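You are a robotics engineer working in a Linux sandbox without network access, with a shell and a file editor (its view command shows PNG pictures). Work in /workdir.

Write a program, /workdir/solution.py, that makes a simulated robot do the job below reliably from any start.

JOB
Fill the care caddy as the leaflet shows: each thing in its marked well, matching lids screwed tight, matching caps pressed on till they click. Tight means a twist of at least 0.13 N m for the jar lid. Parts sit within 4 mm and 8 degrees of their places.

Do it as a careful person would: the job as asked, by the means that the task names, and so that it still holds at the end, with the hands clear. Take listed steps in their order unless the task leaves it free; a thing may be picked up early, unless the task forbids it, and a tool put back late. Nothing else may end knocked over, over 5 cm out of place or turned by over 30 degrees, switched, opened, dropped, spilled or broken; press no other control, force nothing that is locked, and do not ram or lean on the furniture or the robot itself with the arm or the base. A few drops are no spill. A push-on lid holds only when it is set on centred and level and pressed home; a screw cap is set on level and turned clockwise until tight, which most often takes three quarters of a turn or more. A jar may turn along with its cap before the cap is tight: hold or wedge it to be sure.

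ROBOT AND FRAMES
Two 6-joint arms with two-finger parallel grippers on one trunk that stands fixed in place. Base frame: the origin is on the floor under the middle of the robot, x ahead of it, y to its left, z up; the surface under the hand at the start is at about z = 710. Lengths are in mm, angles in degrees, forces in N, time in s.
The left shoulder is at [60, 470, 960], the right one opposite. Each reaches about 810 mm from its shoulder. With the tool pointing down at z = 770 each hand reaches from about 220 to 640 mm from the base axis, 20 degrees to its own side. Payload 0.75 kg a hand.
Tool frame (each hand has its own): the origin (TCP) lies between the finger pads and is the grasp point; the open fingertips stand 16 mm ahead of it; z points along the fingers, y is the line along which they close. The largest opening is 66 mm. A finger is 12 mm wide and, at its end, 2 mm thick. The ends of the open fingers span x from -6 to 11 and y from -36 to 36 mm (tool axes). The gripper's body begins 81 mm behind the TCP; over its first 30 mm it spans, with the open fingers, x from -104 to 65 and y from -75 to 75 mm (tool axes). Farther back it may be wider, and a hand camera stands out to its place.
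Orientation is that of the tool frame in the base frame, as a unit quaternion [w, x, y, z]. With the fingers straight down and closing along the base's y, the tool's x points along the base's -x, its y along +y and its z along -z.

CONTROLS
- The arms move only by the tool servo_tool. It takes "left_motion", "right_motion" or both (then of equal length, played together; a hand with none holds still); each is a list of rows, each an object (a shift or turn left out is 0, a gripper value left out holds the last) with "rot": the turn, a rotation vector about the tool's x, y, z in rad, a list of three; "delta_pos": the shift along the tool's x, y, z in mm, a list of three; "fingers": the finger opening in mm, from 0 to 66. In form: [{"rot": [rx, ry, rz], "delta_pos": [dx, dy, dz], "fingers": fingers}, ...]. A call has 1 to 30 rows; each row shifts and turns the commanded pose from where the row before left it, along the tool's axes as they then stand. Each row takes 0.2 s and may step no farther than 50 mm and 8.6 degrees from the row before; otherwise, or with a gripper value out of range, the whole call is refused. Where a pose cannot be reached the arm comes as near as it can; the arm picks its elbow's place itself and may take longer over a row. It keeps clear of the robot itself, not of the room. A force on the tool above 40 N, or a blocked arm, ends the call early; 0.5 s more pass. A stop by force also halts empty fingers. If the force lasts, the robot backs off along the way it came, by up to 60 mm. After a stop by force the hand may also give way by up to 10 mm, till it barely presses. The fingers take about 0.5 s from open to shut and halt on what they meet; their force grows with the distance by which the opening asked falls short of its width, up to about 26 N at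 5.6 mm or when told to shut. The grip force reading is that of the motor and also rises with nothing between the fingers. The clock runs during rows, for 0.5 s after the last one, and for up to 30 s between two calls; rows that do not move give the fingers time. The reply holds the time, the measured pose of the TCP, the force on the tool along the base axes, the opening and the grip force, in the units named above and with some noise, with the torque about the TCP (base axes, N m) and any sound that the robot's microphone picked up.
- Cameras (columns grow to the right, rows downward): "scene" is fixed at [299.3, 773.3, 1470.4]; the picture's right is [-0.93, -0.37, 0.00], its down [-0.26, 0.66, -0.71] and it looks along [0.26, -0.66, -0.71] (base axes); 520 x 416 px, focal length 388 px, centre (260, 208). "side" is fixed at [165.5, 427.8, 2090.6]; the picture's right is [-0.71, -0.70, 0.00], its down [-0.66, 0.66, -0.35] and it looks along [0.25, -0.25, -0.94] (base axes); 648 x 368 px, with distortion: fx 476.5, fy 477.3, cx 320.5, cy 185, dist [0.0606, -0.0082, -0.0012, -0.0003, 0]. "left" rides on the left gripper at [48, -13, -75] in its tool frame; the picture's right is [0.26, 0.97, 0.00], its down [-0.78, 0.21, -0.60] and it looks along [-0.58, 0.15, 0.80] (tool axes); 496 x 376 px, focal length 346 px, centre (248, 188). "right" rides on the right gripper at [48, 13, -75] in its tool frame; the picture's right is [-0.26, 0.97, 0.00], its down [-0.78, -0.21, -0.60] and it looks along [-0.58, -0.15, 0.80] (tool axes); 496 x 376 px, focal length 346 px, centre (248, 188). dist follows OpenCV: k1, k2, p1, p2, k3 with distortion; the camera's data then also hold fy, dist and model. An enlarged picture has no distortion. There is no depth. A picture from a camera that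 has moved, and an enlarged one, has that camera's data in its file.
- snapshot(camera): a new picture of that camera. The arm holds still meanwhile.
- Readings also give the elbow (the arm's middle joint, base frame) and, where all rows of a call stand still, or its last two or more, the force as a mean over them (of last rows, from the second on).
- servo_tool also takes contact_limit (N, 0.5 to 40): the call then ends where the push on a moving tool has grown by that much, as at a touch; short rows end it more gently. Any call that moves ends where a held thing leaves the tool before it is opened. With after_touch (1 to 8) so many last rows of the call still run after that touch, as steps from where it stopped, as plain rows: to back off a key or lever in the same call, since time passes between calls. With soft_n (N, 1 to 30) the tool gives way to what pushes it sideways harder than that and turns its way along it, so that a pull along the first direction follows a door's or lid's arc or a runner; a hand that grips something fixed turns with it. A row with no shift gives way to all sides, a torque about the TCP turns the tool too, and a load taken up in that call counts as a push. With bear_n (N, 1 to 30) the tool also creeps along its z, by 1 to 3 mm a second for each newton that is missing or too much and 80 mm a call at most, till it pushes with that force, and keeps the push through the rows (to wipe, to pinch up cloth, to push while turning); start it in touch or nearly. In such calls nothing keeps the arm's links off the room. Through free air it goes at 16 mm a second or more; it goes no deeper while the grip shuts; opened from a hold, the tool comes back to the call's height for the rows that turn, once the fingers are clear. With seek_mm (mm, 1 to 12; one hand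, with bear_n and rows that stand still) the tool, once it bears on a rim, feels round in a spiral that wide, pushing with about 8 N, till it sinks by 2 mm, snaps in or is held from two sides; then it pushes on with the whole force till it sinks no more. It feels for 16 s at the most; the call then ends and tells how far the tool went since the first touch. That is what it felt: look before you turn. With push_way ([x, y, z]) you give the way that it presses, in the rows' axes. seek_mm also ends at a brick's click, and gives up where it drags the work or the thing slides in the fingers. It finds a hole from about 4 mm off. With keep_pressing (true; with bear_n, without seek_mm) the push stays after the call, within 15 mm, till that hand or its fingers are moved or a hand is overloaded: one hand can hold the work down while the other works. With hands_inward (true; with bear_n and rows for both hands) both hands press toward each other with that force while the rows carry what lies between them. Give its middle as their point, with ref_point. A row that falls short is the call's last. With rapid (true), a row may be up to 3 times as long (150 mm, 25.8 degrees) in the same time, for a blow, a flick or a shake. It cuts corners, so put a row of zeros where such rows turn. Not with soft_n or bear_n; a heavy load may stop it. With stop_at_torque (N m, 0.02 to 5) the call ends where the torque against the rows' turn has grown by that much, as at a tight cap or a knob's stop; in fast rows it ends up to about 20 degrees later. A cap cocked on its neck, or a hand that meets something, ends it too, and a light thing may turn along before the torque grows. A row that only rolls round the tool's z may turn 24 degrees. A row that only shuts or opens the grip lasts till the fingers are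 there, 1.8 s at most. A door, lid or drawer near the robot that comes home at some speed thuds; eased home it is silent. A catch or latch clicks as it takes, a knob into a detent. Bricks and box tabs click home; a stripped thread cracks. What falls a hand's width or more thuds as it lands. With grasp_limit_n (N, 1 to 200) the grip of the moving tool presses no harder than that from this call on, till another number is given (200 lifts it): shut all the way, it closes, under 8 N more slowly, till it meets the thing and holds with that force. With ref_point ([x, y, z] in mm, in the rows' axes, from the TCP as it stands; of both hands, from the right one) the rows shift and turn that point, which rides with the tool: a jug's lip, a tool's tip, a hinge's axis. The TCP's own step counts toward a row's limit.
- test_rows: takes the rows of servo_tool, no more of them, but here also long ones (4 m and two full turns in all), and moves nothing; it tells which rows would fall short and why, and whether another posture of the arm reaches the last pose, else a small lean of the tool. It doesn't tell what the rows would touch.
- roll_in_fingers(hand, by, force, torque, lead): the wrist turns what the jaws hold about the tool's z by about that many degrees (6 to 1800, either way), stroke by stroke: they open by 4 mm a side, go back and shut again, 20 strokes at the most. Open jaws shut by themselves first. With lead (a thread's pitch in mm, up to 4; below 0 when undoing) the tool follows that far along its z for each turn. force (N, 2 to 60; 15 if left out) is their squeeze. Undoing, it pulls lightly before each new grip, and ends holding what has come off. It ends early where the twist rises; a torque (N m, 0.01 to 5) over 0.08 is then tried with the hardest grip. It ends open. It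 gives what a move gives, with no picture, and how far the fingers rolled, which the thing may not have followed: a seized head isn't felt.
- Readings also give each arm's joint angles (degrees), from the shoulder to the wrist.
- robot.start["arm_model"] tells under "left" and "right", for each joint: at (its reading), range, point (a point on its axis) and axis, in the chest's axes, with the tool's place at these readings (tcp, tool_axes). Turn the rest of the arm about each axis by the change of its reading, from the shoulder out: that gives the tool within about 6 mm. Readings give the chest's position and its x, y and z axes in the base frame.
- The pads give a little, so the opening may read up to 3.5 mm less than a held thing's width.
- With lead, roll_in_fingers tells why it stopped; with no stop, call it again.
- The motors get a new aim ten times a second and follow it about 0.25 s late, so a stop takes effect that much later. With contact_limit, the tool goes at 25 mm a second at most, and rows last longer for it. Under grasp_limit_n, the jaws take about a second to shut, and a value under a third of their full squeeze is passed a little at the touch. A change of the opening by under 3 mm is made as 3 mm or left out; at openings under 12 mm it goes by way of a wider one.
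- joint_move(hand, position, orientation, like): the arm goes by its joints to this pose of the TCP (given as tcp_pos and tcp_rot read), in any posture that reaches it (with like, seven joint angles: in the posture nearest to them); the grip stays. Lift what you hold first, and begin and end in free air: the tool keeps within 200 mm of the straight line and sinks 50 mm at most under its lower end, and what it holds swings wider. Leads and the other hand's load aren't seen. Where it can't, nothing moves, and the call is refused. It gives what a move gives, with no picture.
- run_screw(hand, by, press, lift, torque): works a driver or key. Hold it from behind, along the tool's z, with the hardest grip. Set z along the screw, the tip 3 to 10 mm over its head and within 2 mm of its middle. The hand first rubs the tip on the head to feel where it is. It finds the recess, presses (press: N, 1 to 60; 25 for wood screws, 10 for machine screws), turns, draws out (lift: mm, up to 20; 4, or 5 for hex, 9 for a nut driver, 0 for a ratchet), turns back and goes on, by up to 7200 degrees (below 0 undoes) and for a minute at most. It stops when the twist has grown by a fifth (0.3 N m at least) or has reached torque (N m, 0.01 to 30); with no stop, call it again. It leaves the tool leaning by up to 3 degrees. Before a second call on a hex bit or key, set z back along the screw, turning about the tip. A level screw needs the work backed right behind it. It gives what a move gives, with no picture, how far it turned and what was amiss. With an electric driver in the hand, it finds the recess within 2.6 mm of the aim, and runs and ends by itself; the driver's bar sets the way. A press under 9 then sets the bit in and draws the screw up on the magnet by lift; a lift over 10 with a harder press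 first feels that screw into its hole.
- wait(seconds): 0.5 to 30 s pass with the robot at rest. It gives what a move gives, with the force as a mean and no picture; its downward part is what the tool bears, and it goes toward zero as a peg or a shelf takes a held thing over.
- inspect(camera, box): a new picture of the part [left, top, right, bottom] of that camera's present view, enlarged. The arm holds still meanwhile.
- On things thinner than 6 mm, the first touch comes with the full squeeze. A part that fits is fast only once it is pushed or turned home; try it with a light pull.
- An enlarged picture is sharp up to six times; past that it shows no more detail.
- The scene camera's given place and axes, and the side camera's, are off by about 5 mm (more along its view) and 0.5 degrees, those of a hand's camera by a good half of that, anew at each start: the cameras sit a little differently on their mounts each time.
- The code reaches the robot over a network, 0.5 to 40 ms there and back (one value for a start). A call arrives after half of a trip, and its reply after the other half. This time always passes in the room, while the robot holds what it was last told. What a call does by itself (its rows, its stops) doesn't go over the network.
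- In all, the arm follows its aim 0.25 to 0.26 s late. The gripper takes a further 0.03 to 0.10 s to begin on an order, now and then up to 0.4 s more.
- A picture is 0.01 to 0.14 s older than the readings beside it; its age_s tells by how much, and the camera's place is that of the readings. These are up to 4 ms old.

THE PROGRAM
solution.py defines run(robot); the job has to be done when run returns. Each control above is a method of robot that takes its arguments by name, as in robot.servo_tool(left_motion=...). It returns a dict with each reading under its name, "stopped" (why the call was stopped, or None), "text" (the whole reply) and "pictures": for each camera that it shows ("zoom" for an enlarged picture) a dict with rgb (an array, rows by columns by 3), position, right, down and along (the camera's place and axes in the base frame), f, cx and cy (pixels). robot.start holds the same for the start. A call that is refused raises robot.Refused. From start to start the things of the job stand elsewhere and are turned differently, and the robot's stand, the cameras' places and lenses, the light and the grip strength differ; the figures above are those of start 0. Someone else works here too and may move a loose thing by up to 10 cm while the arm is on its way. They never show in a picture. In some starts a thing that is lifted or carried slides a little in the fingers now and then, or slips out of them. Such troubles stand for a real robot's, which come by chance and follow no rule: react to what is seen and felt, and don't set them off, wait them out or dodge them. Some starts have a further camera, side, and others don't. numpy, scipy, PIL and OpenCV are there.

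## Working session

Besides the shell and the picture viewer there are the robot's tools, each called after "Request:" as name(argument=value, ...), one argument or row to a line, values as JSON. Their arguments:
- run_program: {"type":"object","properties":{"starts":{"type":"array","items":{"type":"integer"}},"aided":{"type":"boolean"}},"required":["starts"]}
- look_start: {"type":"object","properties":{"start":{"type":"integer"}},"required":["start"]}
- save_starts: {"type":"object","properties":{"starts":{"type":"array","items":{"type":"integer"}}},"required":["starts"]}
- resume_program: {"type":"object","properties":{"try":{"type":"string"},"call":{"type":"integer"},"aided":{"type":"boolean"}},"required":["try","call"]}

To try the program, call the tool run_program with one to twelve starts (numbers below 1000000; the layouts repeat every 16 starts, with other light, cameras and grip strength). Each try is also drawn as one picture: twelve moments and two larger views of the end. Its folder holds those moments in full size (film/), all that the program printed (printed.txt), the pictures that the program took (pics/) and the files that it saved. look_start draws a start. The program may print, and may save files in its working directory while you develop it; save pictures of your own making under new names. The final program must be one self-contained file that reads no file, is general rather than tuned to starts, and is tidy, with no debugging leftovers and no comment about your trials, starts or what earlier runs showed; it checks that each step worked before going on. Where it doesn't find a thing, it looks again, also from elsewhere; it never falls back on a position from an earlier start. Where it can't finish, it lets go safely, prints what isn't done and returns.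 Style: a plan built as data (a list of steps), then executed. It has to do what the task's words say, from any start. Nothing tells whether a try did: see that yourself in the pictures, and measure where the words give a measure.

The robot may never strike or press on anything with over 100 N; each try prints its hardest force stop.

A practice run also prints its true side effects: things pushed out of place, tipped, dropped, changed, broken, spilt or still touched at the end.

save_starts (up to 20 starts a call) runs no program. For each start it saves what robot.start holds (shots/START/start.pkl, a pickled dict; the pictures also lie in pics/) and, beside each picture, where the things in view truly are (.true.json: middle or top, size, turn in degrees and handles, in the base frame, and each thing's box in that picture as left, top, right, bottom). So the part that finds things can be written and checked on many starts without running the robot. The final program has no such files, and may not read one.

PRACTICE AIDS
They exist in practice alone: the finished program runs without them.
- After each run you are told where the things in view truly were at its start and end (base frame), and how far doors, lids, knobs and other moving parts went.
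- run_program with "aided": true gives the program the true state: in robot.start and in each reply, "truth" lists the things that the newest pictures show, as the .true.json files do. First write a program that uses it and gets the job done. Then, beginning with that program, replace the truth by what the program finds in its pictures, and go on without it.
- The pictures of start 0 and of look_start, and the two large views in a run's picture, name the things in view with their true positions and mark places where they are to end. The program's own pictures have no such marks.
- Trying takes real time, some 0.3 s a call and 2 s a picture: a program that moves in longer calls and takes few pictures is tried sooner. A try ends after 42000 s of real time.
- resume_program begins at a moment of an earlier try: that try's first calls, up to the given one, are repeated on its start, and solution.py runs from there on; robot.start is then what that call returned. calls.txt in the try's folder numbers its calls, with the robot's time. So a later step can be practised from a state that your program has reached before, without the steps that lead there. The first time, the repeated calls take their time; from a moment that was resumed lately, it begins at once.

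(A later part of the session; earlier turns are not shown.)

```bash
cd /workdir; cat src/4_views.py
```

```text
# ---------------------------------------------------------------- pictures

def log_colour(rgb):
    """Red against green, blue against green, and brightness; exposure shifts only the last."""
    L = np.log(np.asarray(rgb, np.float32) + 10)
    return np.stack([L[..., 0] - L[..., 1], L[..., 2] - L[..., 1], L.mean(-1)], -1)


def sample(image, pixels, nearest=False):
    """Values of an image at an array of pixels; zero outside it."""
    flat = np.asarray(pixels, np.float32).reshape(-1, 2)
    rows = -(-len(flat) // 1024)
    grid = np.resize(flat, (max(rows, 1), 1024, 2)) if len(flat) > 1024 else flat[None]
    if not len(flat):
        return np.zeros(pixels.shape[:-1] + image.shape[2:], image.dtype)
    values = cv2.remap(image, grid, None, cv2.INTER_NEAREST if nearest else cv2.INTER_LINEAR)
    return values.reshape(-1, *image.shape[2:])[:len(flat)].reshape(pixels.shape[:-1] + image.shape[2:])


class View:
    """A picture from a hand's camera, which stands where the arm's calibration puts it."""

    def __init__(self, picture, arm):
        self.rgb, self.f = picture["rgb"], picture["f"]
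        self.centre = np.array([picture["cx"], picture["cy"]]) - 0.5
        self.arm, self.q, self.width = arm, arm.q, arm.width
        self.paints = {}
        self.place()

    def place(self):
        self.tool = self.arm.tool_at(self.q)
        self.T = self.tool @ self.arm.mount
        self.eye = self.T[:3, 3]
        self.clear = np.ones(self.rgb.shape[:2], np.uint8)
        for side in (-1, 1):
            corners = finger_corners(self.width, side, 1.5).reshape(-1, 4, 3)
            for pair in zip(corners, corners[1:]):
                self.blot(self.clear, apply(self.tool, np.concatenate(pair)))

    def blot(self, mask, points, value=0):
        """Paint the convex hull of the points into a mask."""
        P = apply(inverse(self.T), points)
        if (P[:, 2] > 2).any():
            pixels = P[:, :2] / np.maximum(P[:, 2:], 2) * self.f + self.centre
            cv2.fillConvexPoly(mask, cv2.convexHull(np.int32(np.round(np.clip(pixels, -2e4, 2e4)))), value)

    def project(self, points):
        P = apply(inverse(self.T), points)
        return np.where(P[..., 2:] > 5, P[..., :2] / np.maximum(P[..., 2:], 5) * self.f + self.centre, -1e4)

    def sees(self, points):
        return sample(self.clear, self.project(points), True) > 0

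    def across(self, points, ways):
        """Pixels of points on edges that run along ways, and the edges' normals in the picture."""
        pixels = self.project(points)
        along = unit(self.project(points + 0.1 * ways) - pixels)
        return pixels, along[..., ::-1] * [1, -1]

    def slopes(self, T, points, normals):
        """How the points of a body move along their normals in the picture as T is nudged."""
        M = inverse(self.T) @ T
        P = apply(M, points)
        pull = np.c_[normals, -np.sum(normals * P[:, :2], 1) / P[:, 2]] * self.f / P[:, 2:] @ M[:3, :3]
        return np.c_[pull, np.cross(points, pull)]

    def from_above(self, image, T, scale, half):
        """The plane z = 0 of frame T drawn flat, x to the right and y upward, scale pixels to the mm."""
        K = np.array([[self.f, 0, self.centre[0]], [0, self.f, self.centre[1]], [0, 0, 1]])
        plane = (inverse(self.T) @ T)[:3][:, [0, 1, 3]] @ [[1 / scale, 0, -half[0]], [0, -1 / scale, half[1]], [0, 0, 1]]
        size = int(2 * half[0] * scale), int(2 * half[1] * scale)
        flat = cv2.warpPerspective(image, K @ plane, size, flags=cv2.INTER_LINEAR | cv2.WARP_INVERSE_MAP)
        flat[plane[2, 0] * np.arange(size[0]) + plane[2, 1] * np.arange(size[1])[:, None] + plane[2, 2] < 5] = 0
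        return flat

    @cached_property
    def colour(self):
        return self.rgb.astype(np.float32)

    @cached_property
    def grain(self):
        """The direction of edges, as the cosine and sine of twice their normal's angle, and their strength."""
        L = cv2.GaussianBlur(np.log(self.colour + 20), (0, 0), 0.8)
        gx, gy = cv2.Sobel(L, cv2.CV_32F, 1, 0, scale=1 / 8), cv2.Sobel(L, cv2.CV_32F, 0, 1, scale=1 / 8)
        xx, xy, yy = (gx * gx).mean(2), (gx * gy).mean(2), (gy * gy).mean(2)
        G = np.stack([xx - yy, 2 * xy, xx + yy], -1) / (xx + yy + 0.025 ** 2)[..., None]
        return cv2.GaussianBlur(G, (0, 0), 1.0)

    @cached_property
    def standout(self):
        """How much each pixel differs from its wider surroundings, from 0 to 1."""
        around = cv2.resize(cv2.medianBlur(cv2.pyrDown(self.rgb), 55), self.rgb.shape[1::-1])
        difference = (log_colour(cv2.blur(self.rgb, (3, 3))) - log_colour(around)) * np.float32([2, 2, 1])
        return np.clip(norm(difference) / 0.25 - 0.3, 0, 1)

    def likeness(self, paint):
        """How much each pixel looks like the paint, from 0 to 255; a shine may bleach it."""
        if paint not in self.paints:
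            L = log_colour(cv2.blur(self.rgb, (3, 3)))
            *chroma, brightness, spread = PAINTS[paint]
            tint, seen = np.float32(chroma) - NEUTRAL, L[..., :2] - NEUTRAL - self.arm.cast
            share = np.clip(seen @ tint / (tint @ tint + 1e-3), 0.65, 1.25)
            off = norm(seen - share[..., None] * tint) / (0.07 + 0.08 * norm(tint))
            dim = np.maximum(np.abs(L[..., 2] - brightness) - spread, 0) / 0.15
            likeness = np.uint8(255 * np.exp(-0.5 * (off ** 2 + dim ** 2)))
            self.paints[paint] = cv2.morphologyEx(likeness, cv2.MORPH_CLOSE, np.ones((7, 7)))   # fills lettering
        return self.paints[paint]


def edge_offsets(view, pixels, normals, reach, contrast=None):
    """Along each normal, the offset to the best edge within reach, and that edge's strength.

    With contrast, an edge counts only as far as the colour changes that way across it.
    """
    s = np.arange(-reach - 2, reach + 2.1, 0.5)
    lines = pixels[:, None] + s[:, None] * normals[:, None]
    side = normals[:, None, ::-1] * [1, -1]
    profile = sum(sample(view.colour, lines + k * side) for k in (-1, 0, 1)) / 3
    slope = gaussian_filter1d(profile, 1.5, 1, order=1)
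    strength = norm(slope) if contrast is None else np.sum(slope * contrast[:, None], 2)
    peak = np.zeros(strength.shape, bool)
    peak[:, 3:-3] = (strength[:, 3:-3] >= strength[:, 2:-4]) & (strength[:, 3:-3] > strength[:, 4:-2])
    k = np.clip(np.argmax(peak * np.sqrt(np.maximum(strength, 0)) * np.exp(-0.5 * (s / reach) ** 2), 1), 1, len(s) - 2)
    i = np.arange(len(k))
    a, b, c = strength[i, k - 1], strength[i, k], strength[i, k + 1]
    offsets = s[k] + 0.25 * np.clip((a - c) / np.minimum(a - 2 * b + c, -1e-6), -1, 1)
    level = profile[i, k].mean(1) + 25
    return offsets, np.where(peak[i, k], b / level, 0)


# ---------------------------------------------------------------- the caddy as a landmark

def loop_points(u, v, a, b, round_off, step=3.0):
    """Points and outward normals along a rectangle (less its corners), or a circle if round_off is None."""
    if round_off is None:
        angles = np.arange(0, 2 * np.pi, step / a)
        N = np.c_[np.cos(angles), np.sin(angles), 0 * angles]
        return N * a + [u, v, 0], N
    P, N = [], []
    for sign in (-1, 1):
        for x in np.linspace(round_off - a, a - round_off, 1 + int(2 * a / step)):
            P.append((u + x, v + sign * b, 0))
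            N.append((0, sign, 0))
        for y in np.linspace(round_off - b, b - round_off, 1 + int(2 * b / step)):
            P.append((u + sign * a, v + y, 0))
            N.append((sign, 0, 0))
    return np.array(P, float), np.array(N, float)


class CaddyTop:
    """The wells, labels and border on the caddy's top, as edges to track and as a picture to search for."""

    HALF = np.array([178, 108])

    def __init__(self):
        drawing = np.full((8 * self.HALF[1], 8 * self.HALF[0], 3), (65, 70, 75), np.uint8)
        loops = []

        def add(kind, u, v, a, b, round_off, inside, outside=WOOD):
            P, N = loop_points(u, v, a, b, round_off)
            loops.append((P, N, np.tile(unit(np.subtract(outside, inside)), (len(P), 1)), np.full(len(P), kind)))
            middle, half = 4 * (self.HALF + [u, -v]), 4 * np.array([a, b])
            if round_off is None:
                cv2.circle(drawing, np.int32(middle), int(half[0]), inside, -1)
            else:
                cv2.rectangle(drawing, np.int32(middle - half), np.int32(middle + half), inside, -1)

        add("border", 0, 0, 168, 98, 14, WOOD, (70, 70, 70))
        for part in PARTS.values():
            if part.well:
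                (u, v), (a, b) = part.well, part.shape.half[:2] + WELL_PLAY
                add("well", u, v, a, b, None if part.shape.round else 3, (90, 60, 28))
                add("label", u, v - b - 7.2, {BOTTLE: 22, DAUBER: 16}.get(part.shape, 23), 4.5, 1.5,
                    LABEL_PAINT[part.colour])
        self.points, self.normals, self.contrast, self.kind = (np.concatenate(x) for x in zip(*loops))
        small = cv2.resize(drawing, None, fx=0.125, fy=0.125, interpolation=cv2.INTER_AREA)
        self.pattern = self.details(small, np.ones(small.shape[:2], np.float32))

    @staticmethod
    def details(rgb, valid):
        F, valid = log_colour(rgb) * np.float32([1, 1, 0.7]), valid.astype(np.float32)
        around = cv2.GaussianBlur(F * valid[..., None], (0, 0), 5) / (cv2.GaussianBlur(valid, (0, 0), 5)[..., None] + 1e-3)
        return np.clip(F - around, -0.4, 0.4) * valid[..., None]

    def search(self, view, T, reach, turns):
        """The pose of the top, within reach of T and turned by one of turns, that best fits the picture."""
        best = (-np.inf, T)
        for turn in turns:
            C = T @ pose(R=rot_z(turn))
            half = self.HALF + reach
            flat = view.from_above(view.rgb, C, 0.5, half)
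            valid = view.from_above(view.clear * 255, C, 0.5, half) > 250
            _, score, _, at = cv2.minMaxLoc(cv2.matchTemplate(self.details(flat, valid), self.pattern, cv2.TM_CCORR))
            if score > best[0]:
                best = (score, C @ pose([2 * at[0] - reach, reach - 2 * at[1], 0]))
        return best

    def edges(self, view, T):
        """The edge points as the eye sees them, and how far each can be trusted."""
        eye = apply(inverse(T), view.eye)
        toward = np.sum((eye - self.points) * self.normals, 1)
        well, P = self.kind == "well", self.points.copy()
        P[well] += np.where(toward[well, None] > eye[2], WELL_BEVEL * self.normals[well], -WELL_BEVEL * UP)
        return P, np.where(well, 0.3, 1.0) * ((self.kind != "border") | (toward < 0))

    def fit(self, view, T, reaches, prior, hidden):
        """Refine the pose of the top; returns it, what the picture tells of it, and how many edges showed and were met."""
        start, zoom = T, view.f / 346
        points, trust = self.edges(view, T)
        use = (trust > 0) & view.sees(apply(T, points))
        use[use] = ~hidden(apply(T, points[use]))
        if use.sum() < 25:
            return T, np.zeros((6, 6)), 0, 0
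        points, trust, out, contrast = points[use], trust[use], self.normals[use], self.contrast[use]
        for reach in reaches:
            pixels, normals = view.across(apply(T, points), np.cross(out, UP) @ T[:3, :3].T)
            normals *= np.sign(np.sum((view.project(apply(T, points + 0.1 * out)) - pixels) * normals, 1))[:, None]
            offsets, strength = edge_offsets(view, pixels, normals, reach * zoom, contrast)
            found = pixels + offsets[:, None] * normals
            for _ in range(3):
                miss = np.sum((found - view.project(apply(T, points))) * normals, 1) / zoom
                weight = trust * (strength > 0.012) / (1 + (5 * miss / reach) ** 2) * 0.5
                J = view.slopes(T, points, normals) / zoom
                H = J.T @ (J * weight[:, None])
                T = nudged(T, np.linalg.solve(H + prior, J.T @ (weight * miss) - prior @ step_between(start, T)))
        met = (np.abs(miss) < 0.8) & (strength > 0.012)
        return T, H, len(met), met.sum()


class Calibration:
    """A Kalman filter over both arms' errors and the caddy's place, fed with views of the caddy."""

    ARM_DOUBT = np.r_[4, 4, 2, 1, 0.6, 0.6, 3, 2, 4, 2.5, 2.5, 2.5, np.radians([0.3] * 3)]
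    MODEL_DOUBT = np.r_[0.3, 0.3, 0.4, np.radians([0.07] * 3)]

    def __init__(self, arms):
        self.arms, self.top = arms, CaddyTop()
        self.place = None   # x, y and yaw of the caddy
        self.P = np.diag(np.r_[self.ARM_DOUBT, self.ARM_DOUBT, 0, 0, 0] ** 2)

    @property
    def caddy(self):
        return pose([*self.place[:2], CADDY_TOP], rot_z(self.place[2]))

    def restart(self, T):
        self.place = np.array([T[0, 3], T[1, 3], heading(T[:3, 0])])
        self.P[30:], self.P[:, 30:] = 0, 0
        self.loosen(25, 6)

    def loosen(self, shift, turn):
        self.P[30:, 30:] += np.diag(np.square([shift, shift, turn]))

    def slopes(self, arm, q):
        """How the caddy's pose as the arm's camera sees it changes with the filter's state, and its own scatter."""
        C, camera = self.caddy, arm.tool_at(q) @ arm.mount
        _, points, axes = arm.chain(q + arm.errors[3:9])
        here, R, degree = C[:3, 3], camera[:3, :3], math.radians(1)
        shift = np.r_[np.eye(3), np.zeros((3, 3))]
        joints = np.r_[np.cross(axes, here - points - arm.errors[:3]).T, axes.T] * degree
        mount = np.c_[shift @ R, np.r_[np.cross(R.T, here - camera[:3, 3]).T, R]]
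        J, first = np.zeros((6, 33)), 15 * self.arms.index(arm)
        J[:, first:first + 15] = -np.c_[shift, joints, mount]
        J[0, 30], J[1, 31], J[5, 32] = 1, 1, degree
        own = np.kron(np.eye(2), C[:3, :3].T)
        scatter = own @ mount * self.MODEL_DOUBT
        return own @ J, scatter @ scatter.T

    def worth(self, arm, q):
        """How much a view of the caddy from there would tell; nothing if it is too slanted."""
        if unit((arm.tool_at(q) @ arm.mount - self.caddy)[:3, 3])[2] < 0.55:
            return 0.0
        J, scatter = self.slopes(arm, q)
        return np.linalg.slogdet(J @ self.P @ J.T + scatter)[1] - np.linalg.slogdet(scatter)[1]

    def update(self, view, hidden):
        """Use a view of the caddy; returns whether it is where it was thought to be, or None if too little shows."""
        J, scatter = self.slopes(view.arm, view.q)
        doubt = J @ self.P @ J.T + scatter
        T, spread = self.caddy, math.sqrt(np.trace(doubt[:2, :2]) + 120 ** 2 * doubt[5, 5])
        if spread > 8:
            T = self.top.search(view, T, 60, range(-12, 13, 2))[1]
        if spread > 3:
            prior, reaches, least = np.linalg.inv(9 * doubt), (14, 10, 8, 6, 4, 3, 2, 2), 150 if spread > 8 else 70
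        else:
            prior, reaches, least = np.linalg.inv(4 * doubt), (6, 4, 3, 2, 2), 30
        T, H, shown, met = self.top.fit(view, T, reaches, prior, hidden)
        self.last = (shown, met)  #dbg
        if met < max(0.6 * shown, least):
            return None if 0.6 * shown < least else False
        noise = np.linalg.inv(H + 1e-3 * prior) + scatter
        start = self.state
        seen = inverse(view.T) @ T
        for _ in range(3):
            J = self.slopes(view.arm, view.q)[0]
            miss = step_between(self.caddy, view.T @ seen) + J @ (self.state - start)
            S = J @ self.P @ J.T + noise
            gain = self.P @ J.T @ np.linalg.inv(S)
            self.state = start + gain @ miss
            view.place()
        surprise = miss @ np.linalg.solve(S, miss)
        self.last = (shown, met, surprise)  #dbg
        if surprise > 40:
            self.state = start
            view.place()
            return False
        self.P = self.P - gain @ S @ gain.T
        return True

    def balance(self, view):
        """Take the camera's colour cast from the wood of the caddy."""
        points = apply(self.caddy, [(u, v, 0) for u in range(-160, 161, 4) for v in (-90, -22, 32, 94)])
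        wood = log_colour(sample(view.rgb, view.project(points[view.sees(points)])))
        view.arm.cast = np.median(wood, 0)[:2] - np.float32(PAINTS["wood"][:2])

    @property
    def state(self):
        return np.r_[self.arms[0].errors, self.arms[1].errors, self.place]

    @state.setter
    def state(self, x):
        self.arms[0].errors, self.arms[1].errors, self.place = x[:15], x[15:30], x[30:]
```

```bash
cd /workdir; cat src/5_world.py
```

```text
# ---------------------------------------------------------------- what stands where

COMPASS = np.array([rot_z(45 * k)[:2, 0] for k in range(8)]).T


class Thing:
    """A part of the kit; T is its pose, or None while that is not known."""

    def __init__(self, name, part):
        self.name = name
        self.shape, self.colour, self.well, self.host = part
        self.T = None
        self.near = np.array([450, 70, MAT])   # where to look first when it is lost
        self.placed = self.done = False   # at its goal; and also screwed, pressed or pushed home
        self.sought = True   # no search for it is due

    @property
    def middle(self):
        return apply(self.T, self.shape.middle)

    @property
    def tilt_doubt(self):
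        """How well its tilt is known: one that rests flat has an axis upright, or lies on its round side."""
        rise = np.abs(self.T[2, :3])
        return 0.3 if rise.max() > 0.9995 or (self.shape.round and rise[2] < 0.03) else 2.0

    def lose(self):
        self.near = self.near if self.T is None else self.middle
        self.T, self.placed, self.done, self.sought = None, False, False, False

    def paint(self, name):
        return self.colour if name == "own" else name


class World:
    """The mat, the caddy and the parts, and how they are found in pictures."""

    def __init__(self, calibration):
        self.calibration = calibration
        self.things = {name: Thing(name, part) for name, part in PARTS.items()}
        self.mat = None

    @property
    def caddy(self):
        return shifted(self.calibration.caddy, (MAT - CADDY_TOP) * UP)

    def solids(self, but=()):
        """Shape and pose of the caddy and of each part whose place is known."""
        known = [(t.shape, t.T) for t in self.things.values() if t.T is not None and t not in but]
        return known if CADDY in but else known + [(CADDY, self.caddy)]

    def furniture(self):
        return [(shape, self.mat @ T) for shape, T in FURNITURE] + [PLATFORM]

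    def filled(self, things):
        """Shape and pose of the caddy and of these parts at their goals."""
        return [(CADDY, self.caddy), *((thing.shape, self.goal(thing)) for thing in things)]

    def loose(self):
        """The parts that are known to stand about."""
        return [thing for thing in self.things.values() if thing.T is not None and not thing.placed]

    def goal(self, thing):
        if thing.host:
            return self.goal(self.things[thing.host]) @ pose(SEAT[thing.shape] * UP)
        return self.calibration.caddy @ pose([*thing.well, -WELL_DEPTH])

    def track_caddy(self, view):
        """Update the caddy's place from a view, allowing that it was nudged; what is in it moves along."""
        calibration, doubt = self.calibration, self.calibration.P.copy()
        for shift, turn in ((0, 0), (3, 0.8), (25, 6)):
            calibration.loosen(shift, turn)
            seen = calibration.update(view, lambda points: self.hidden(view, points, [CADDY]))
            if seen is not False:
                break
        if not seen:
            calibration.P = doubt
        log('   caddy', seen, shift, calibration.last, calibration.place)  #dbg
        for thing in self.things.values():
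            if thing.placed:
                thing.T = self.goal(thing)
        return seen

    def level(self, points):
        """The height of the top that lies under each point."""
        on_mat = (np.abs(apply(inverse(self.mat), points)[..., :2]) < MAT_HALF).all(-1)
        on_caddy = (np.abs(apply(inverse(self.caddy), points)[..., :2]) < CADDY.half[:2]).all(-1)
        return np.where(on_caddy, CADDY_TOP, np.where(on_mat, MAT, TABLE))

    def hidden(self, view, points, but=(), margin=1.0):
        """Which points the eye cannot see for other things."""
        covered = np.zeros(len(points), bool)
        way = unit(view.eye - points)
        for shape, T in self.solids(but):
            to = apply(T, shape.middle) - points
            along = np.maximum(np.sum(to * way, 1), 0)
            near = ~covered & (norm(to - along[:, None] * way) < norm(shape.half))
            if near.any():
                back = inverse(T)
                covered[near] = shape.hides(apply(back, points[near]), apply(back, view.eye),
                                            -0.3 if shape is CADDY else margin)
        return covered

    def find_mat(self, views):
        best = (-np.inf, None)
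        for turn in np.arange(-2, 2.1, 0.5):
            T, half = pose([500, 50, MAT], rot_z(turn)), np.array([300, 640])
            seen = [view.from_above(view.clear * 255, T, 0.5, half) > 250 for view in views]
            blue = sum(s * (view.from_above(view.likeness("mat"), T, 0.5, half) - 110.0) for view, s in zip(views, seen))
            votes = np.float32(blue / np.maximum(sum(seen), 1))
            sums = cv2.boxFilter(votes, -1, np.int32(MAT_HALF), anchor=(0, 0), borderType=cv2.BORDER_CONSTANT)
            _, score, _, at = cv2.minMaxLoc(sums)
            if score > best[0]:
                corner = np.array([2 * at[0] - 1 - half[0], half[1] - 2 * at[1] + 1])
                best = (score, T @ pose([*corner + MAT_HALF * [1, -1], 0]))
        self.mat = best[1]

    # Fitting a part's shape to pictures

    def outline(self, thing, T, view):
        """The points of the part's outline that this view shows, with their pixels and normals there."""
        shape = thing.shape
        seen = shape.outline(apply(inverse(T), view.eye))
        points = apply(T, shape.edge_points[seen])
        shown = view.sees(points)
        shown[shown] = ~self.hidden(view, points[shown], [thing])
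        seen = seen[shown]
        return (shape.edge_points[seen], shape.edge_lengths[seen],
                *view.across(points[shown], shape.edge_ways[seen] @ T[:3, :3].T))

    def scores(self, thing, T, views, shifts=np.zeros((1, 3))):
        """How well edges and colours bear out the part at pose T, for each shift of it."""
        shape, middle = thing.shape, apply(T, thing.shape.middle)
        edge, colour, length, area = np.zeros(len(shifts)), np.zeros(len(shifts)), 0.0, 0.0
        for view in views:
            moves = (view.project(middle + shifts) - view.project(middle))[:, None]
            _, lengths, pixels, normals = self.outline(thing, T, view)
            doubled = np.c_[normals[:, 0] ** 2 - normals[:, 1] ** 2, 2 * normals[:, 0] * normals[:, 1]]
            outward = normals * np.sign(np.sum((pixels - view.project(middle)) * normals, 1))[:, None]
            sides = lengths[:, None] * np.maximum(outward @ COMPASS, 0) ** 4
            along = np.sum(sample(view.grain, pixels + moves)[..., :2] * doubled, 2) @ sides / (sides.sum(0) + 0.1)
            worth = np.minimum(sides.sum(0), 10)
            edge += np.sqrt(np.maximum(along, 0)) @ worth
            length += worth.sum()
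            eye = apply(inverse(T), view.eye)
            weight = np.sum(unit(eye - shape.skin) * shape.normals[shape.skin_faces], 1)
            skin = apply(T, shape.skin)
            shown = (weight > 0.2) & (shape.skin_paints != "any") & view.sees(skin)
            shown[shown] = ~shape.hides(shape.skin[shown], eye) & ~self.hidden(view, skin[shown], [thing])
            weight *= np.where(shape.skin_paints == "own", 1, 0.4)
            for paint in set(shape.skin_paints[shown]):
                these = shown & (shape.skin_paints == paint)
                likeness = view.likeness(thing.paint(paint))
                colour += sample(likeness, view.project(skin[these]) + moves) @ weight[these] / 255
            area += weight[shown].sum()
        return (edge / (length + 3)) ** 2, colour / (area + 5)

    def fit(self, thing, T, views, prior, reaches=(4, 2.5, 1.5)):
        """Pull the part's outline onto the edges in the views; prior tells how firmly T holds."""
        start = T
        for reach in reaches:
            marks = []
            for view in views:
                points, lengths, pixels, normals = self.outline(thing, T, view)
                if len(points) > 3:
                    scale = view.f / norm(apply(T, thing.shape.middle) - view.eye)
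                    offsets, strength = edge_offsets(view, pixels, normals, max(reach * scale, 2))
                    trust = lengths / 12 * strength / (strength + 0.02) / (0.1 + (0.6 / scale) ** 2)
                    marks.append((view, points, normals, pixels + offsets[:, None] * normals, scale, trust))
            for _ in range(3):
                H, pull = prior.copy(), -prior @ step_between(start, T)
                for view, points, normals, found, scale, trust in marks:
                    miss = np.sum((found - view.project(apply(T, points))) * normals, 1) / scale
                    weight = trust / (1 + (2.5 * miss / reach) ** 2) ** 2
                    J = view.slopes(T, points, normals) / scale
                    H += J.T @ (J * weight[:, None])
                    pull += J.T @ (weight * miss)
                T = nudged(T, np.linalg.solve(H, pull))
        return T

    def resting(self, shape, R, place):
        """The poses in which a part may rest with its middle over the place: flat, or tipped over the mat's edge."""
        place = np.r_[place[:2], MAT]
        flat, here = shape.lying(R, place, max(self.level(place), MAT)), apply(inverse(self.mat), place)
        beyond = np.abs(here[:2]) - MAT_HALF
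        k = np.argmax(beyond)
        if beyond[k] < -4 or self.level(place) == CADDY_TOP:
            return [flat]
        out, corners = self.mat[:3, k] * np.sign(here[k]), apply(flat, shape.corners)
        foot = (corners[corners[:, 2] < MAT + 2] - place) @ out + beyond[k]
        poses = [flat] if beyond[k] < 4 else []
        if foot.min() < 3 and foot.max() > 10:
            tip, rise = 0.0, apply(flat, shape.middle)[2] - MAT
            for _ in range(4):
                tip = math.atan2(MAT - TABLE, max(foot.max() * math.cos(tip) - rise * math.sin(tip), 0.8 * np.ptp(foot) / 2))
            poses.append(shape.lying(rot(np.cross(UP, out) * tip) @ R, place, TABLE))
        if foot.min() > -3 or not poses:
            poses.append(shape.lying(R, place, TABLE))
        return poses

    def settle(self, thing, R, place, views):
        """The best score and pose of a part that rests near the place with about these axes."""
        best = (0.0, None)
        for T in self.resting(thing.shape, R, place):
            tipped = angle_between(T[2, :3], R[2]) > 1
            T = self.fit(thing, T, views, firmness(T, [8, 8, 0.7], [2 if tipped else 0.2] * 2 + [12]))
            score = self.score(thing, T, views)
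            if score > best[0]:
                best = (score, T)
        return best

    def seeds(self, thing, paint, views, height, around, radius, on_caddy):
        """Free places over which the paint stands out at that height in most views."""
        T, half = pose([*around[:2], height]), np.broadcast_to(radius, 2)
        rows, columns = np.indices(half[::-1])
        places = apply(T, np.stack([2 * columns - half[0], half[1] - 2 * rows, 0 * rows], -1))
        votes, voters = 0.0, 0.2
        for view in views:
            steep = 1 / (1 + ((places[0, :, 0] - view.eye[0]) ** 2 + (places[:, :1, 1] - view.eye[1]) ** 2)
                         / (view.eye[2] - height) ** 2) ** 2
            weight = np.float32(steep) * (view.from_above(view.clear * 255, T, 0.5, half) > 250)
            votes = votes + weight * view.from_above(view.likeness(paint) * view.standout, T, 0.5, half)
            voters = voters + weight
        free = self.in_reach(places) & ((self.level(places) == CADDY_TOP) == on_caddy)
        for shape, S in self.solids([thing, CADDY]) + self.furniture()[1:]:
            middle = apply(S, shape.middle)
            near = norm((places - middle)[..., :2]) < norm(shape.half)
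            free[near] &= shape.distance(apply(inverse(S), places[near] + UP * (middle[2] - height))) > 2
        votes = cv2.GaussianBlur(np.float32(votes / voters * free), (0, 0), 0.3 * thing.shape.half[:2].mean())
        peaks = free & (votes == cv2.dilate(votes, np.ones((13, 13)))) & (votes > max(10, 0.3 * votes.max()))
        return places[peaks][np.argsort(-votes[peaks])][:12 if paint in ("black", "dull") else 4]

    def in_reach(self, places):
        x, y, _ = np.moveaxis(apply(inverse(self.mat), places), -1, 0)
        return (x < MAT_HALF[0] + 45) & (np.abs(y) < MAT_HALF[1] + 150) & (places[..., 0] > 180)

    def search(self, thing, views, around, radius, way, on_caddy=False):
        """The best score and pose of the part within the radius, lying in this way."""
        shape, (rest, period), guesses = thing.shape, way, []
        steps = np.linspace(-1, 1, 19) * max(12, 0.55 * shape.half[0])
        grid = np.array([(x, y, 0) for x in steps for y in steps])
        for paint, patch in shape.patches.items():
            height = apply(shape.lying(rest, (0, 0), CADDY_TOP if on_caddy else MAT - 2), patch)[2]
            for seed in self.seeds(thing, thing.paint(paint), views, height, around, radius, on_caddy):
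                near = self.best_views(views, seed, 3)
                for yaw in range(0, max(period, 1), 15):
                    R = rot_z(yaw) @ rest
                    T = shape.lying(R, seed + R @ (shape.middle - patch), self.level(seed))
                    edge, colour = self.scores(thing, T, near, grid)
                    score = (edge + 0.05) * colour
                    guesses.append((score.max(), R, apply(T, shape.middle) + grid[score.argmax()]))
        guesses.sort(key=lambda guess: -guess[0])
        fits = [self.settle(thing, R, middle, self.best_views(views, middle, 6)) for _, R, middle in guesses[:4]]
        return max([(0.0, None), *fits], key=lambda fit: fit[0])

    def refit(self, thing, view):
        """The pose of a resting part in a close view, which may show it some way off."""
        T, shape = thing.T, thing.shape
        T = self.fit(thing, T, [view], firmness(T, [4, 4, 1], [thing.tilt_doubt] * 2 + [5], pivot=shape.middle))
        way = max(shape.rests(), key=lambda way: way[0][2] @ T[2, :3] if not shape.round else -abs(way[0][2, 2] - T[2, 2]))
        score, other = self.search(thing, [view], thing.middle, 50, way, self.level(thing.middle) == CADDY_TOP)
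        return other if score > 1.15 * self.score(thing, T, [view]) + 0.02 else T

    def fit_held(self, thing, T, view, shift, swing):
        """The pose of a held part, within that shift and that swing about the pads from T."""
        prior = firmness(T, [shift, 1, shift], [1.5, swing, 1.5], view.tool[:3, :3], apply(inverse(T) @ view.tool, PAD))
        return self.fit(thing, T, [view], prior, (3, 2, 1.2, 0.8))

    def search_held(self, thing, T, view):
        """The pose of a held part, which may have slid or swung far between the pads."""
        axes, pad = view.tool[:3, :3], apply(view.tool, PAD)
        grid = np.array([(x, 0, z) for x in np.arange(-6, 6.1, 1.5) for z in (-1.5, 0, 1.5)]) @ axes.T
        down, guesses = -(UP - axes[2, 1] * axes[:, 1]), []
        for swing, slid in product(range(-36, 37, 6), (-4, 0, 4, 8, 13, 18)):
            S = shifted(pose(pad, rot(axes[:, 1] * math.radians(swing))) @ pose(-pad) @ T, slid * down)
            edge, colour = self.scores(thing, S, [view], grid)
            guesses.append((likely(edge, colour).max(), shifted(S, grid[likely(edge, colour).argmax()])))
        guesses.sort(key=lambda guess: -guess[0])
        fits = [self.fit_held(thing, T, view, 2, 2), *(self.fit_held(thing, S, view, 3, 4) for _, S in guesses[:3])]
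        worth = [self.shows(thing, S, [view]) for S in fits] * np.array([1.2, 1, 1, 1])
        log('   held', worth)  #dbg
        return fits[worth.argmax()]

    def score(self, thing, T, views):
        edge, colour = self.scores(thing, T, views)
        return edge[0] * colour[0]

    def shows(self, thing, T, views):
        """How well close views bear out the part at pose T."""
        edge, colour = self.scores(thing, T, views)
        self.last = (edge[0], colour[0])  #dbg
        return likely(edge[0], colour[0])

    def shows_in_place(self, thing, views):
        """How well the views bear out the part at its goal; a lid may still stand higher."""
        rise = THREAD_RISE / 2 * (thing.shape is LID)
        goal = shifted(self.goal(thing), rise * UP)
        T = self.fit(thing, goal, views, firmness(goal, [2, 2, 1.5 + rise], [2, 2, 2]))
        log('in place', thing.name, self.shows(thing, T, views), self.last, (T - self.goal(thing))[:3, 3], angle_between(T[:3, 2], UP))  #dbg
        draw(self, thing, T, views[0], 'place')  #dbg
        return self.shows(thing, T, views) * alike(T, goal, 4.5 + rise, 6)

    @staticmethod
    def best_views(views, point, count):
        """The views that show most of the space around the point, the nearer the better."""
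        cloud = point + 20 * np.r_[np.eye(3), -np.eye(3)]
        worth = [view.sees(cloud).mean() ** 3 * unit(view.eye - point)[2] / norm(view.eye - point) for view in views]
        return [views[k] for k in np.argsort(worth)[::-1][:count] if worth[k] > 0.25 * max(worth)]


def likely(edge, colour):
    """The score in a close view, where glare, shade and exposure may change a colour beyond recognition."""
    return edge * (0.35 + 0.65 * colour)


def firmness(T, shift, turn, axes=np.eye(3), pivot=np.zeros(3)):
    """Weights that hold pose T within these shifts (mm) of its pivot and turns (degrees) about the axes."""
    own = np.kron(np.eye(2), axes.T @ T[:3, :3])
    own[:3, 3:] = own[:3, :3] @ np.cross(np.eye(3), pivot).T
    return own.T @ np.diag(1 / np.r_[shift, np.radians(turn)] ** 2) @ own
```

```bash
cd /workdir; cat src/6_plan.py src/7_looking.py
```

```text
# ---------------------------------------------------------------- choosing grasps

class Relief:
    """The height of everything on the table, as maps in which things are widened by several margins."""

    MARGINS = (1, 2, 4, 7, 11)
    CORNER, SIZE, FLOOR = np.array([0, -800]), np.array([950, 1750]), 700

    def __init__(self, solids):
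        bands = []
        for shape, T in solids:
            rings = apply(T, shape.corners).reshape(len(shape.rings), -1, 3)
            for band in np.concatenate([rings[:-1], rings[1:]], 1):
                hull = cv2.convexHull(np.int32(np.round(band[:, :2] - self.CORNER)))
                bands.append((round(band[:, 2].max() - self.FLOOR), hull))
        self.maps = np.full((len(self.MARGINS), *self.SIZE[::-1]), TABLE - self.FLOOR, np.uint16)
        for height, hull in sorted(bands, key=lambda band: band[0]):
            for heights, margin in zip(self.maps, self.MARGINS):
                cv2.fillConvexPoly(heights, hull, height)
                cv2.polylines(heights, [hull], True, height, 2 * margin)

    def clearance(self, poses, points, above=2.0):
        """For each pose, the widest margin that its points keep sideways from all they are not above."""
        P = points @ np.swapaxes(poses[..., :3, :3], -1, -2) + poses[..., None, :3, 3]
        x, y = np.moveaxis(np.clip(np.int32(P[..., :2] - self.CORNER + 0.5), 0, self.SIZE - 1), -1, 0)
        clear = (self.maps[:, y, x] + (self.FLOOR + above) < P[..., 2]).all(-1)
        return np.r_[0, self.MARGINS][clear.sum(0)]

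    def free_spots(self, radius):
        """Flat free places for setting a part down, spread over the space that both hands reach."""
        heights = self.maps[0, ::4, ::4] + self.FLOOR
        room = sum(4 * cv2.distanceTransform(np.uint8(heights == level), cv2.DIST_L2, 5) for level in (TABLE, MAT))
        y, x = 4 * np.indices(heights.shape) + self.CORNER[::-1, None, None]
        spots = set()
        for anchor in [(280, 0), (330, 0), (380, 0), *product((280, 330), (-70, 70)), *product((330,), (-170, 170, -300, 300, 420))]:
            worth = np.minimum(room, radius + 45) - 0.5 * np.hypot(x - anchor[0], y - anchor[1])
            k = np.argmax(np.where((room > radius + 8) & (x > 255) & (x < 520), worth, -np.inf))
            spots.add((x.flat[k], y.flat[k], heights.flat[k]))
        return sorted(spots)


PAD = np.array([3.3, 0.0, 8.0])   # the middle of the pads, in the tool frame
TIPS = np.array([[-1.5, 0, 16], [9, 0, 16]])   # the corners of the fingertips
BACK, LOOK = pose([0, 0, -60]), pose([18, 0, -60])   # from a grasp: clear of the part, and with the part in full view
CLOSING = {"x": rot_z(90), "y": np.eye(3), "z": rot_x(90), "Z": rot_x(-90)}
Grasp = namedtuple("Grasp", "tool width cost")   # the tool's pose in the part's frame, and the part's width there
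Hop = namedtuple("Hop", "arm grasp spin opening stop")   # stop: where the part is set down, or None for its goal


def grasps_of(shape):
    pad = PAD * [shape is not LID, 1, 1]   # a lid is turned about the wrist's own axis
    return [Grasp(pose(point, CLOSING[axis] @ rot_y(angle)) @ pose(-pad), width, 0.15 * rank)
            for rank, (axis, point, width) in enumerate(shape.grips) for angle in range(0, 360, 5)]


def lean_of(tool):
    return np.degrees(np.arctan2(-tool[..., 2, 0], -tool[..., 2, 2]))


class Planner:
    """Finds the next hop that takes a part toward a target: straight there, or by way of a free spot."""

    HOP_COST = 4.0

    def __init__(self, world, arms, thing, solids=None):
        self.world, self.arms, self.thing, self.shape = world, arms, thing, thing.shape
        self.relief = Relief(world.furniture() + (solids or world.solids([thing])))
        self.grasps = grasps_of(self.shape)

    def costs(self, arm, T, grasps, gaps):
        """For each grasp of the part at pose T: its least cost, and the part's spin and the opening for it."""
        tools = T @ self.shape.spins[:, None] @ np.array([grasp.tool for grasp in grasps])
        lean, slant = lean_of(tools), np.abs(tools[..., 2, 1])
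        cost, opening = np.full(lean.shape, np.inf), np.zeros(lean.shape)
        spin, which = np.nonzero((lean > -47) & (lean < 63) & (slant < 0.45))
        tools = tools[spin, which]
        back = tools[:, None] @ np.array([*(blend(np.eye(4), BACK, share) for share in (0, 0.3, 0.6, 1)), LOOK])
        raised = tools + (pose(45 * UP) - np.eye(4))
        q, room = arm.joints_for(np.stack([tools, back[:, -2], back[:, -1], raised], 1))
        smooth = np.ptp(q, axis=1).max(1) < 45
        base = (np.array([grasp.cost for grasp in grasps])[which] + 3 * slant[spin, which]
                + (lean[spin, which] / (25 if self.shape is LID else 45)) ** 2
                + 6 / np.maximum(room.min(1), 0.1) + (q[:, 0, 3] / 70) ** 2 + (q[:, 0, 5] / 170) ** 2)
        widths = np.array([grasp.width for grasp in grasps])[which]
        usable = smooth & (room.min(1) > 2)
        for width, gap in product(set(widths[usable]), gaps):
            these = usable & (widths == width)
            wide = min(width + 2 * gap, OPEN)
            margin = np.minimum(self.relief.clearance(back[these], hand_points(wide)).min(1), (wide - width) / 2)
            total = np.where(margin > 0, base[these] + 6 / np.maximum(margin, 1) ** 1.3, np.inf)
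            at = spin[these], which[these]
            opening[at] = np.where(total < cost[at], wide, opening[at])
            cost[at] = np.minimum(cost[at], total)
        best, every = cost.argmin(0), np.arange(len(grasps))
        return cost[best, every], best, opening[best, every]

    def table(self, T, gaps):
        """The costs of all grasps, for one arm after the other."""
        return [np.concatenate(x) for x in zip(*(self.costs(arm, T, self.grasps, gaps) for arm in self.arms))]

    def stops(self, ways):
        """Poses in which the part may be set down on its way, with what each costs."""
        spots = self.relief.free_spots(norm(self.shape.half[:2]) if len(ways) == 1 else norm(self.shape.half))
        return [(self.shape.lying(rot_z(yaw) @ rest, spot, spot[2]), 0.0 if rest[2, 2] > 0.9 else 1.0)
                for spot in spots for rest, period in ways for yaw in range(0, max(period, 1), 30)]

    @cached_property
    def picking(self):
        return self.table(self.thing.T, (10, 6, 3.5))

    @cached_property
    def placing(self):
        return self.table(self.world.goal(self.thing), (3.5,))[0]

    @cached_property
    def detours(self):
        """The stops, what it costs to set the part down at each with each grasp, and to go on from each."""
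        ways = self.shape.rests()
        stops = self.stops(ways[:1] if self.thing.T[2, 2] > 0.7 else ways[:2 if len(ways) == 3 else 3])
        there = np.array([self.table(S, (7,))[0] + extra for S, extra in stops])
        onward = self.placing
        for _ in range(3):
            remaining = self.HOP_COST + (there + onward).min(1)
            onward = np.minimum(self.placing, (there + remaining[:, None]).min(0))
        return [S for S, _ in stops], there, remaining

    def cheapest(self, targets, costs):
        """The best hop to one of the targets, given the costs from there on for each grasp; or None."""
        picking, spins, openings = self.picking
        total = picking + np.array(costs)
        if np.isinf(total.min()):
            return None
        target, k = np.unravel_index(total.argmin(), total.shape)
        arm, grasp = self.arms[k // len(self.grasps)], self.grasps[k % len(self.grasps)]
        self.total = total.min()  #dbg
        return Hop(arm, grasp, self.shape.spins[spins[k]], openings[k], targets[target])

    def next_hop(self):
        """The first hop of the cheapest way from where the part is to its goal, or None."""
        if (self.picking[0] + self.placing).min() < 2 * self.HOP_COST:
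            return self.cheapest([None], [self.placing])
        stops, there, remaining = self.detours
        return self.cheapest([None, *stops], [self.placing, *(there + remaining[:, None])])

    def hop_aside(self):
        """The best hop to a spot where the part is in nobody's way, or None."""
        stops, there, remaining = self.detours
        places = np.array(stops)[:, :2, 3]
        extra = np.minimum(remaining, 20) + 8 * np.exp(-((places[:, 1] - self.world.caddy[1, 3]) / 200) ** 2)
        extra[norm(places - self.thing.middle[:2]) < 100] = np.inf
        return self.cheapest(stops, there + extra[:, None])

    def aimed(self, arm, grasp, stop):
        """The cost of setting the part down at the stop or its goal with this grasp, and the best spin for that."""
        cost, spin, _ = self.costs(arm, self.world.goal(self.thing) if stop is None else stop, [grasp], (3.5,))
        return cost[0], self.shape.spins[spin[0]]

    def best_stop(self, arm, grasp):
        """The best place for setting the part down with a grasp that was not planned."""
        stops, _, remaining = self.detours
        costs = [self.aimed(arm, grasp, stop)[0] + min(rest, 99) for stop, rest in zip(stops, remaining)]
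        if np.isinf(min(costs)):
            raise Trouble("there is no place to set it down")
        return stops[np.argmin(costs)]

    def stroke(self, arm, grasp):
        """The angles of the longest clockwise stroke through which this grasp can turn a lid on its jar."""
        angles, T = np.arange(0, 720, 5), shifted(self.world.goal(self.thing), 2 * UP)
        tools = np.array([T @ pose(R=rot_z(-angle)) @ grasp.tool for angle in angles])
        q, room = arm.joints_for(tools)
        above = arm.joints_for(tools @ LOOK)
        good = (room > 3) & (above[1] > 2) & (np.abs(above[0] - q).max(1) < 45) & (np.abs(q[:, 3]) < 75)
        good &= self.relief.clearance(tools, hand_points(grasp.width + 10)) >= 4
        good[1:] &= np.abs(np.diff(q, axis=0)).max(1) < 15
        run = max(np.split(angles, np.flatnonzero(~good)), key=len)[1:]
        spare = max(len(run) - 49, 0) // 2
        return run[spare:len(run) - spare]

    def best_stroke(self):
        """The arm, grasp and angles with which a lid is best turned further."""
        def worth(arm, grasp, angles):
            return min(len(angles), 30) - 0.4 * abs(lean_of(grasp.tool)) - 10 * grasp.cost

        grasps = [grasp for grasp in self.grasps if -15 < lean_of(grasp.tool) < 55 and grasp.tool[2, 1] == 0]
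        options = [(arm, grasp, self.stroke(arm, grasp)) for arm in self.arms for grasp in grasps]
        options = [option for option in options if len(option[2]) > 6]
        if not options:
            raise Trouble("no hand can turn it")
        return max(options, key=lambda option: worth(*option))

    def best_push(self):
        """The arm and tool pose with which the fingertips best press on the top of the part at its goal."""
        k, goal = self.placing.argmin(), self.world.goal(self.thing)
        if np.isinf(self.placing[k]):
            raise Trouble("no hand can press on it")
        arm, grasp = self.arms[k // len(self.grasps)], self.grasps[k % len(self.grasps)]
        R = (goal @ self.aimed(arm, grasp, None)[1] @ grasp.tool)[:3, :3]
        tip = TIPS[np.argmin(TIPS @ R[2])]
        return arm, pose(apply(goal, self.shape.height * UP) - R @ tip, R), tip


def best_hook(world, arms, way):
    """The arm and tool pose with which shut fingers best draw the caddy that way by an empty well."""
    relief, options = Relief(world.furniture() + world.solids([CADDY])), []
    for thing, arm, lean in product(world.things.values(), arms, (0, 10, 20)):
        if thing.well and not thing.placed and thing.shape.half[1] > 13:
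            tip = apply(world.goal(thing), (WELL_DEPTH - 10) * UP)
            R = pointing(heading(tip - arm.shoulder), lean)
            tool = pose(tip - R @ TIPS.mean(0), R)
            path = np.array([shifted(tool, share * way + rise * UP) for share in (0, 0.5, 1) for rise in (0, 45)])
            if arm.joints_for(path)[1].min() > 4 and relief.clearance(path, hand_points(0)).min() >= 7:
                options.append((abs(np.cross(tip - world.caddy[:3, 3], unit(way))[2]) + lean / 2, arm, tool))
    if not options:
        raise Trouble("no hand can draw the caddy")
    return min(options, key=lambda option: option[0])[1:]
# ---------------------------------------------------------------- moving about and looking

SEARCH_ORDER = [name for word in ("bottle", "jar", "lid", "cap", "red", "blue", "medium", "soft", "eraser", "white",
                                  "stiff", "black") for name in PARTS if word in name.split()]   # plainest first
SURVEY_ROWS = {"left": (0, 150, 300, 450, 600), "right": (-50, -200, -350, -480)}


class Scout:
    """Takes the hands safely from place to place and finds things with their cameras."""

    def __init__(self, robot):
        self.robot = robot
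        self.arms = [Arm(robot, "left"), Arm(robot, "right")]
        self.calibration = Calibration(self.arms)
        self.world = World(self.calibration)
        self.caddy_lost = True

    def travel(self, arm, goal, fingers=None):
        """Go to these joint readings by the lowest way that keeps clear of everything."""
        if self.world.mat is None:
            return arm.go(np.linspace(arm.q, goal, 9)[1:], 35, fingers=fingers)
        relief = Relief(self.world.furniture() + self.world.solids([arm.load]))
        points = hand_points(max(arm.width, fingers or 0))
        if arm.load:
            points = np.r_[points, apply(arm.grip, arm.load.shape.corners)]
        best = (-1, None)
        for height, back in product((0, 780, 810, 840, 870, 900, 940), (0, 48)):
            ends = [arm.raised(q, max(height - arm.tool_at(q)[2, 3], 0), back) for q in (arm.q, goal)]
            across = np.linspace(*ends, 3 + int(np.abs(ends[1] - ends[0]).max() / 1.5))
            margin = relief.clearance(np.array([arm.tool_at(q) for q in across]), points, 14).min()
            if margin > best[0]:
                best = (margin, [*np.linspace(arm.q, ends[0], 4)[1:], *across[1:], *np.linspace(ends[1], goal, 4)[1:]])
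            if margin == Relief.MARGINS[-1]:
                break
        log('travel', arm.side, height, back, best[0])  #dbg
        arm.go(best[1], 26 if arm.load else 35, fingers=fingers)

    def park(self, arm):
        goal = arm.solve(pose([230, -480 * arm.sign, 990], pointing(0)))
        if np.abs(goal - arm.q).max() > 5:
            self.travel(arm, goal, None if arm.load else OPEN)

    def withdraw(self):
        for arm in sorted(self.arms, key=lambda arm: abs(arm.tool[1, 3])):
            self.park(arm)

    def take_turn(self, arm):
        """The other arm makes room for this one."""
        self.park(self.arms[1 - self.arms.index(arm)])

    def look(self, arm):
        arm.rest()
        view = View(self.robot.snapshot(camera=arm.side)["pictures"][arm.side], arm)
        if arm.load:
            arm.load.T = view.tool @ arm.grip
        return view

    def look_from(self, arm, q):
        self.take_turn(arm)
        self.travel(arm, q, OPEN)
        return self.look(arm)

    @staticmethod
    def viewpoints(arm, point, distances, leans, swings):
        """Joint readings, well above the table, at which the camera has the point in its free view."""
        for distance, lean, swing in product(distances, leans, swings):
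            R = pointing(heading(point - arm.shoulder) + swing, lean)
            T = pose(point - R @ apply(arm.mount, distance * unit([0, -0.17, 1])), R)
            q = arm.solve(T, 5)
            if T[2, 3] > 860 and T[0, 3] < 570 and q is not None and q[2] > 30:
                yield q

    # At the start

    def find_caddy(self):
        """Search for the caddy from above, with a hand that is free."""
        best = (0, None, None)
        free = [arm for arm in self.arms if not arm.load]
        for arm, y in product(free, (50, -70, 170)):
            q = next(self.viewpoints(arm, [500, y, CADDY_TOP], [350], range(-20, 50, 5), [0]), None)
            if q is not None:
                view = self.look_from(arm, q)
                score, T = self.calibration.top.search(view, pose([510, y, CADDY_TOP]), 160, range(0, 360, 6))
                best = max(best, (score, T, view), key=lambda found: found[0])
            if best[0] > 200 or (best[0] > 100 and y == 170):
                break
        if best[0] < 60:
            raise Trouble("the caddy was not found")
        self.calibration.restart(best[1])
        self.world.track_caddy(best[2])
        self.caddy_lost = False

    def calibrate(self, arm):
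        """Look at the caddy from the places that tell most about this arm's errors."""
        calibration, views = self.calibration, []
        for k in range(12):
            spots, distances = ([0], (350, 410)) if len(views) < 2 else ((-80, 80), (200, 270, 340))
            options = [q for u in spots for q in self.viewpoints(
                arm, apply(calibration.caddy, [u, 0, 0]), distances, range(-25, 41, 10), range(-60, 61, 20) if k else [0])]
            worth = [calibration.worth(arm, q) if k else arm.tool_at(q)[2, 3] for q in options]
            view = self.look_from(arm, options[np.argsort(worth)[len(views) - k - 1]])
            if self.world.track_caddy(view):
                views.append(view)
            if len(views) == 8:
                break
        if len(views) < 5:
            raise Trouble(f"the {arm.side} arm could not be calibrated")
        calibration.balance(views[1])
        return views

    def survey(self, arm):
        """Pictures of this arm's side of the table."""
        views = []
        for row, y in enumerate(SURVEY_ROWS[arm.side]):
            for x in (280, 440, 590)[::1 if row % 2 else -1]:
                q = next(self.viewpoints(arm, [x, y, MAT], (370, 340), range(-25, 30, 5), (0, 20, -20)), None)
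                if q is not None:
                    views.append(self.look_from(arm, q))
                    self.world.track_caddy(views[-1])
        return views

    def take_stock(self):
        self.withdraw()
        self.find_caddy()
        views, wide = [], []
        for arm in self.arms:
            views += self.calibrate(arm)
            wide += self.survey(arm)
        for view in views + wide:
            view.place()
        self.world.find_mat(wide)
        for name in SEARCH_ORDER:
            if not self.find(self.world.things[name], views + wide, (450, 70), (260, 620), 0.12):
                self.world.things[name].lose()

    # Finding parts

    def find(self, thing, views, around, radius, least, anywhere=False):
        """Search the views for the part, lying in any way; returns whether it was found."""
        best = (least, None)
        for on_caddy, (rank, way) in product((False, True)[:1 + anywhere], enumerate(thing.shape.rests())):
            score, T = self.world.search(thing, views, around, radius, way, on_caddy)
            best = max(best, (score - 0.02 * rank, T), key=lambda found: found[0])
            if best[0] > 0.3 and not anywhere:
                break
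        thing.T = best[1]
        log('find', thing.name, round(best[0], 2), None if thing.T is None else thing.middle, None if thing.T is None else thing.T[2, :3])  #dbg
        if thing.T is not None and anywhere: draw(self.world, thing, thing.T, self.world.best_views(views, thing.middle, 1)[0], 'found')  #dbg
        return thing.T is not None

    def views_of(self, place, arms, swings):
        """Pictures of a place from above, from several sides."""
        views = []
        for arm, swing in product(arms, swings):
            q = next(self.viewpoints(arm, place, (380, 340, 300), range(-15, 45, 5), (swing, swing / 2, 0)), None)
            if q is not None:
                views.append(self.look_from(arm, q))
                self.watch_caddy(views[-1])
        return views

    def look_for(self, thing):
        """Look anew for a part that is lost: around its last place, at its goal, and then everywhere."""
        place, goal = np.r_[thing.near[:2], MAT], self.world.goal(thing)[:3, 3]
        arm = min(self.arms, key=lambda arm: norm(place - arm.shoulder))
        views = self.views_of(place, [arm], (-25, 25))
        if views and norm((goal - place)[:2]) < 80 and self.world.shows_in_place(thing, views) > 0.32:
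            thing.T, thing.placed = self.world.goal(thing), True
        elif not (views and self.find(thing, views, place, 140, 0.22, True)):
            views += [view for arm in self.arms for view in self.survey(arm)]
            self.find(thing, views, (450, 70), (260, 620), 0.12, True)
        thing.sought = True

    def look_for_lost(self):
        for thing in self.world.things.values():
            if thing.T is None and not thing.sought:
                self.look_for(thing)

    def confirm(self, thing, view):
        """Refit a resting part to a close view, or else count it as lost."""
        self.watch_caddy(view)
        T = min(self.world.refit(thing, view) @ thing.shape.spins, key=lambda like: norm((like - thing.T)[:3, :3].ravel()))
        log('check', thing.name, self.world.shows(thing, T, [view]), self.world.last, (T - thing.T)[:3, 3], np.degrees(rot_vector(T[:3, :3] @ thing.T[:3, :3].T)))  #dbg
        draw(self.world, thing, T, view, 'check')  #dbg
        if self.world.shows(thing, T, [view]) < 0.2:
            thing.lose()
            raise Trouble(f"the {thing.name} is not where it was")
        thing.T = T

    def watch_caddy(self, view):
        if self.world.track_caddy(view) is False:
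            self.caddy_lost = True
```

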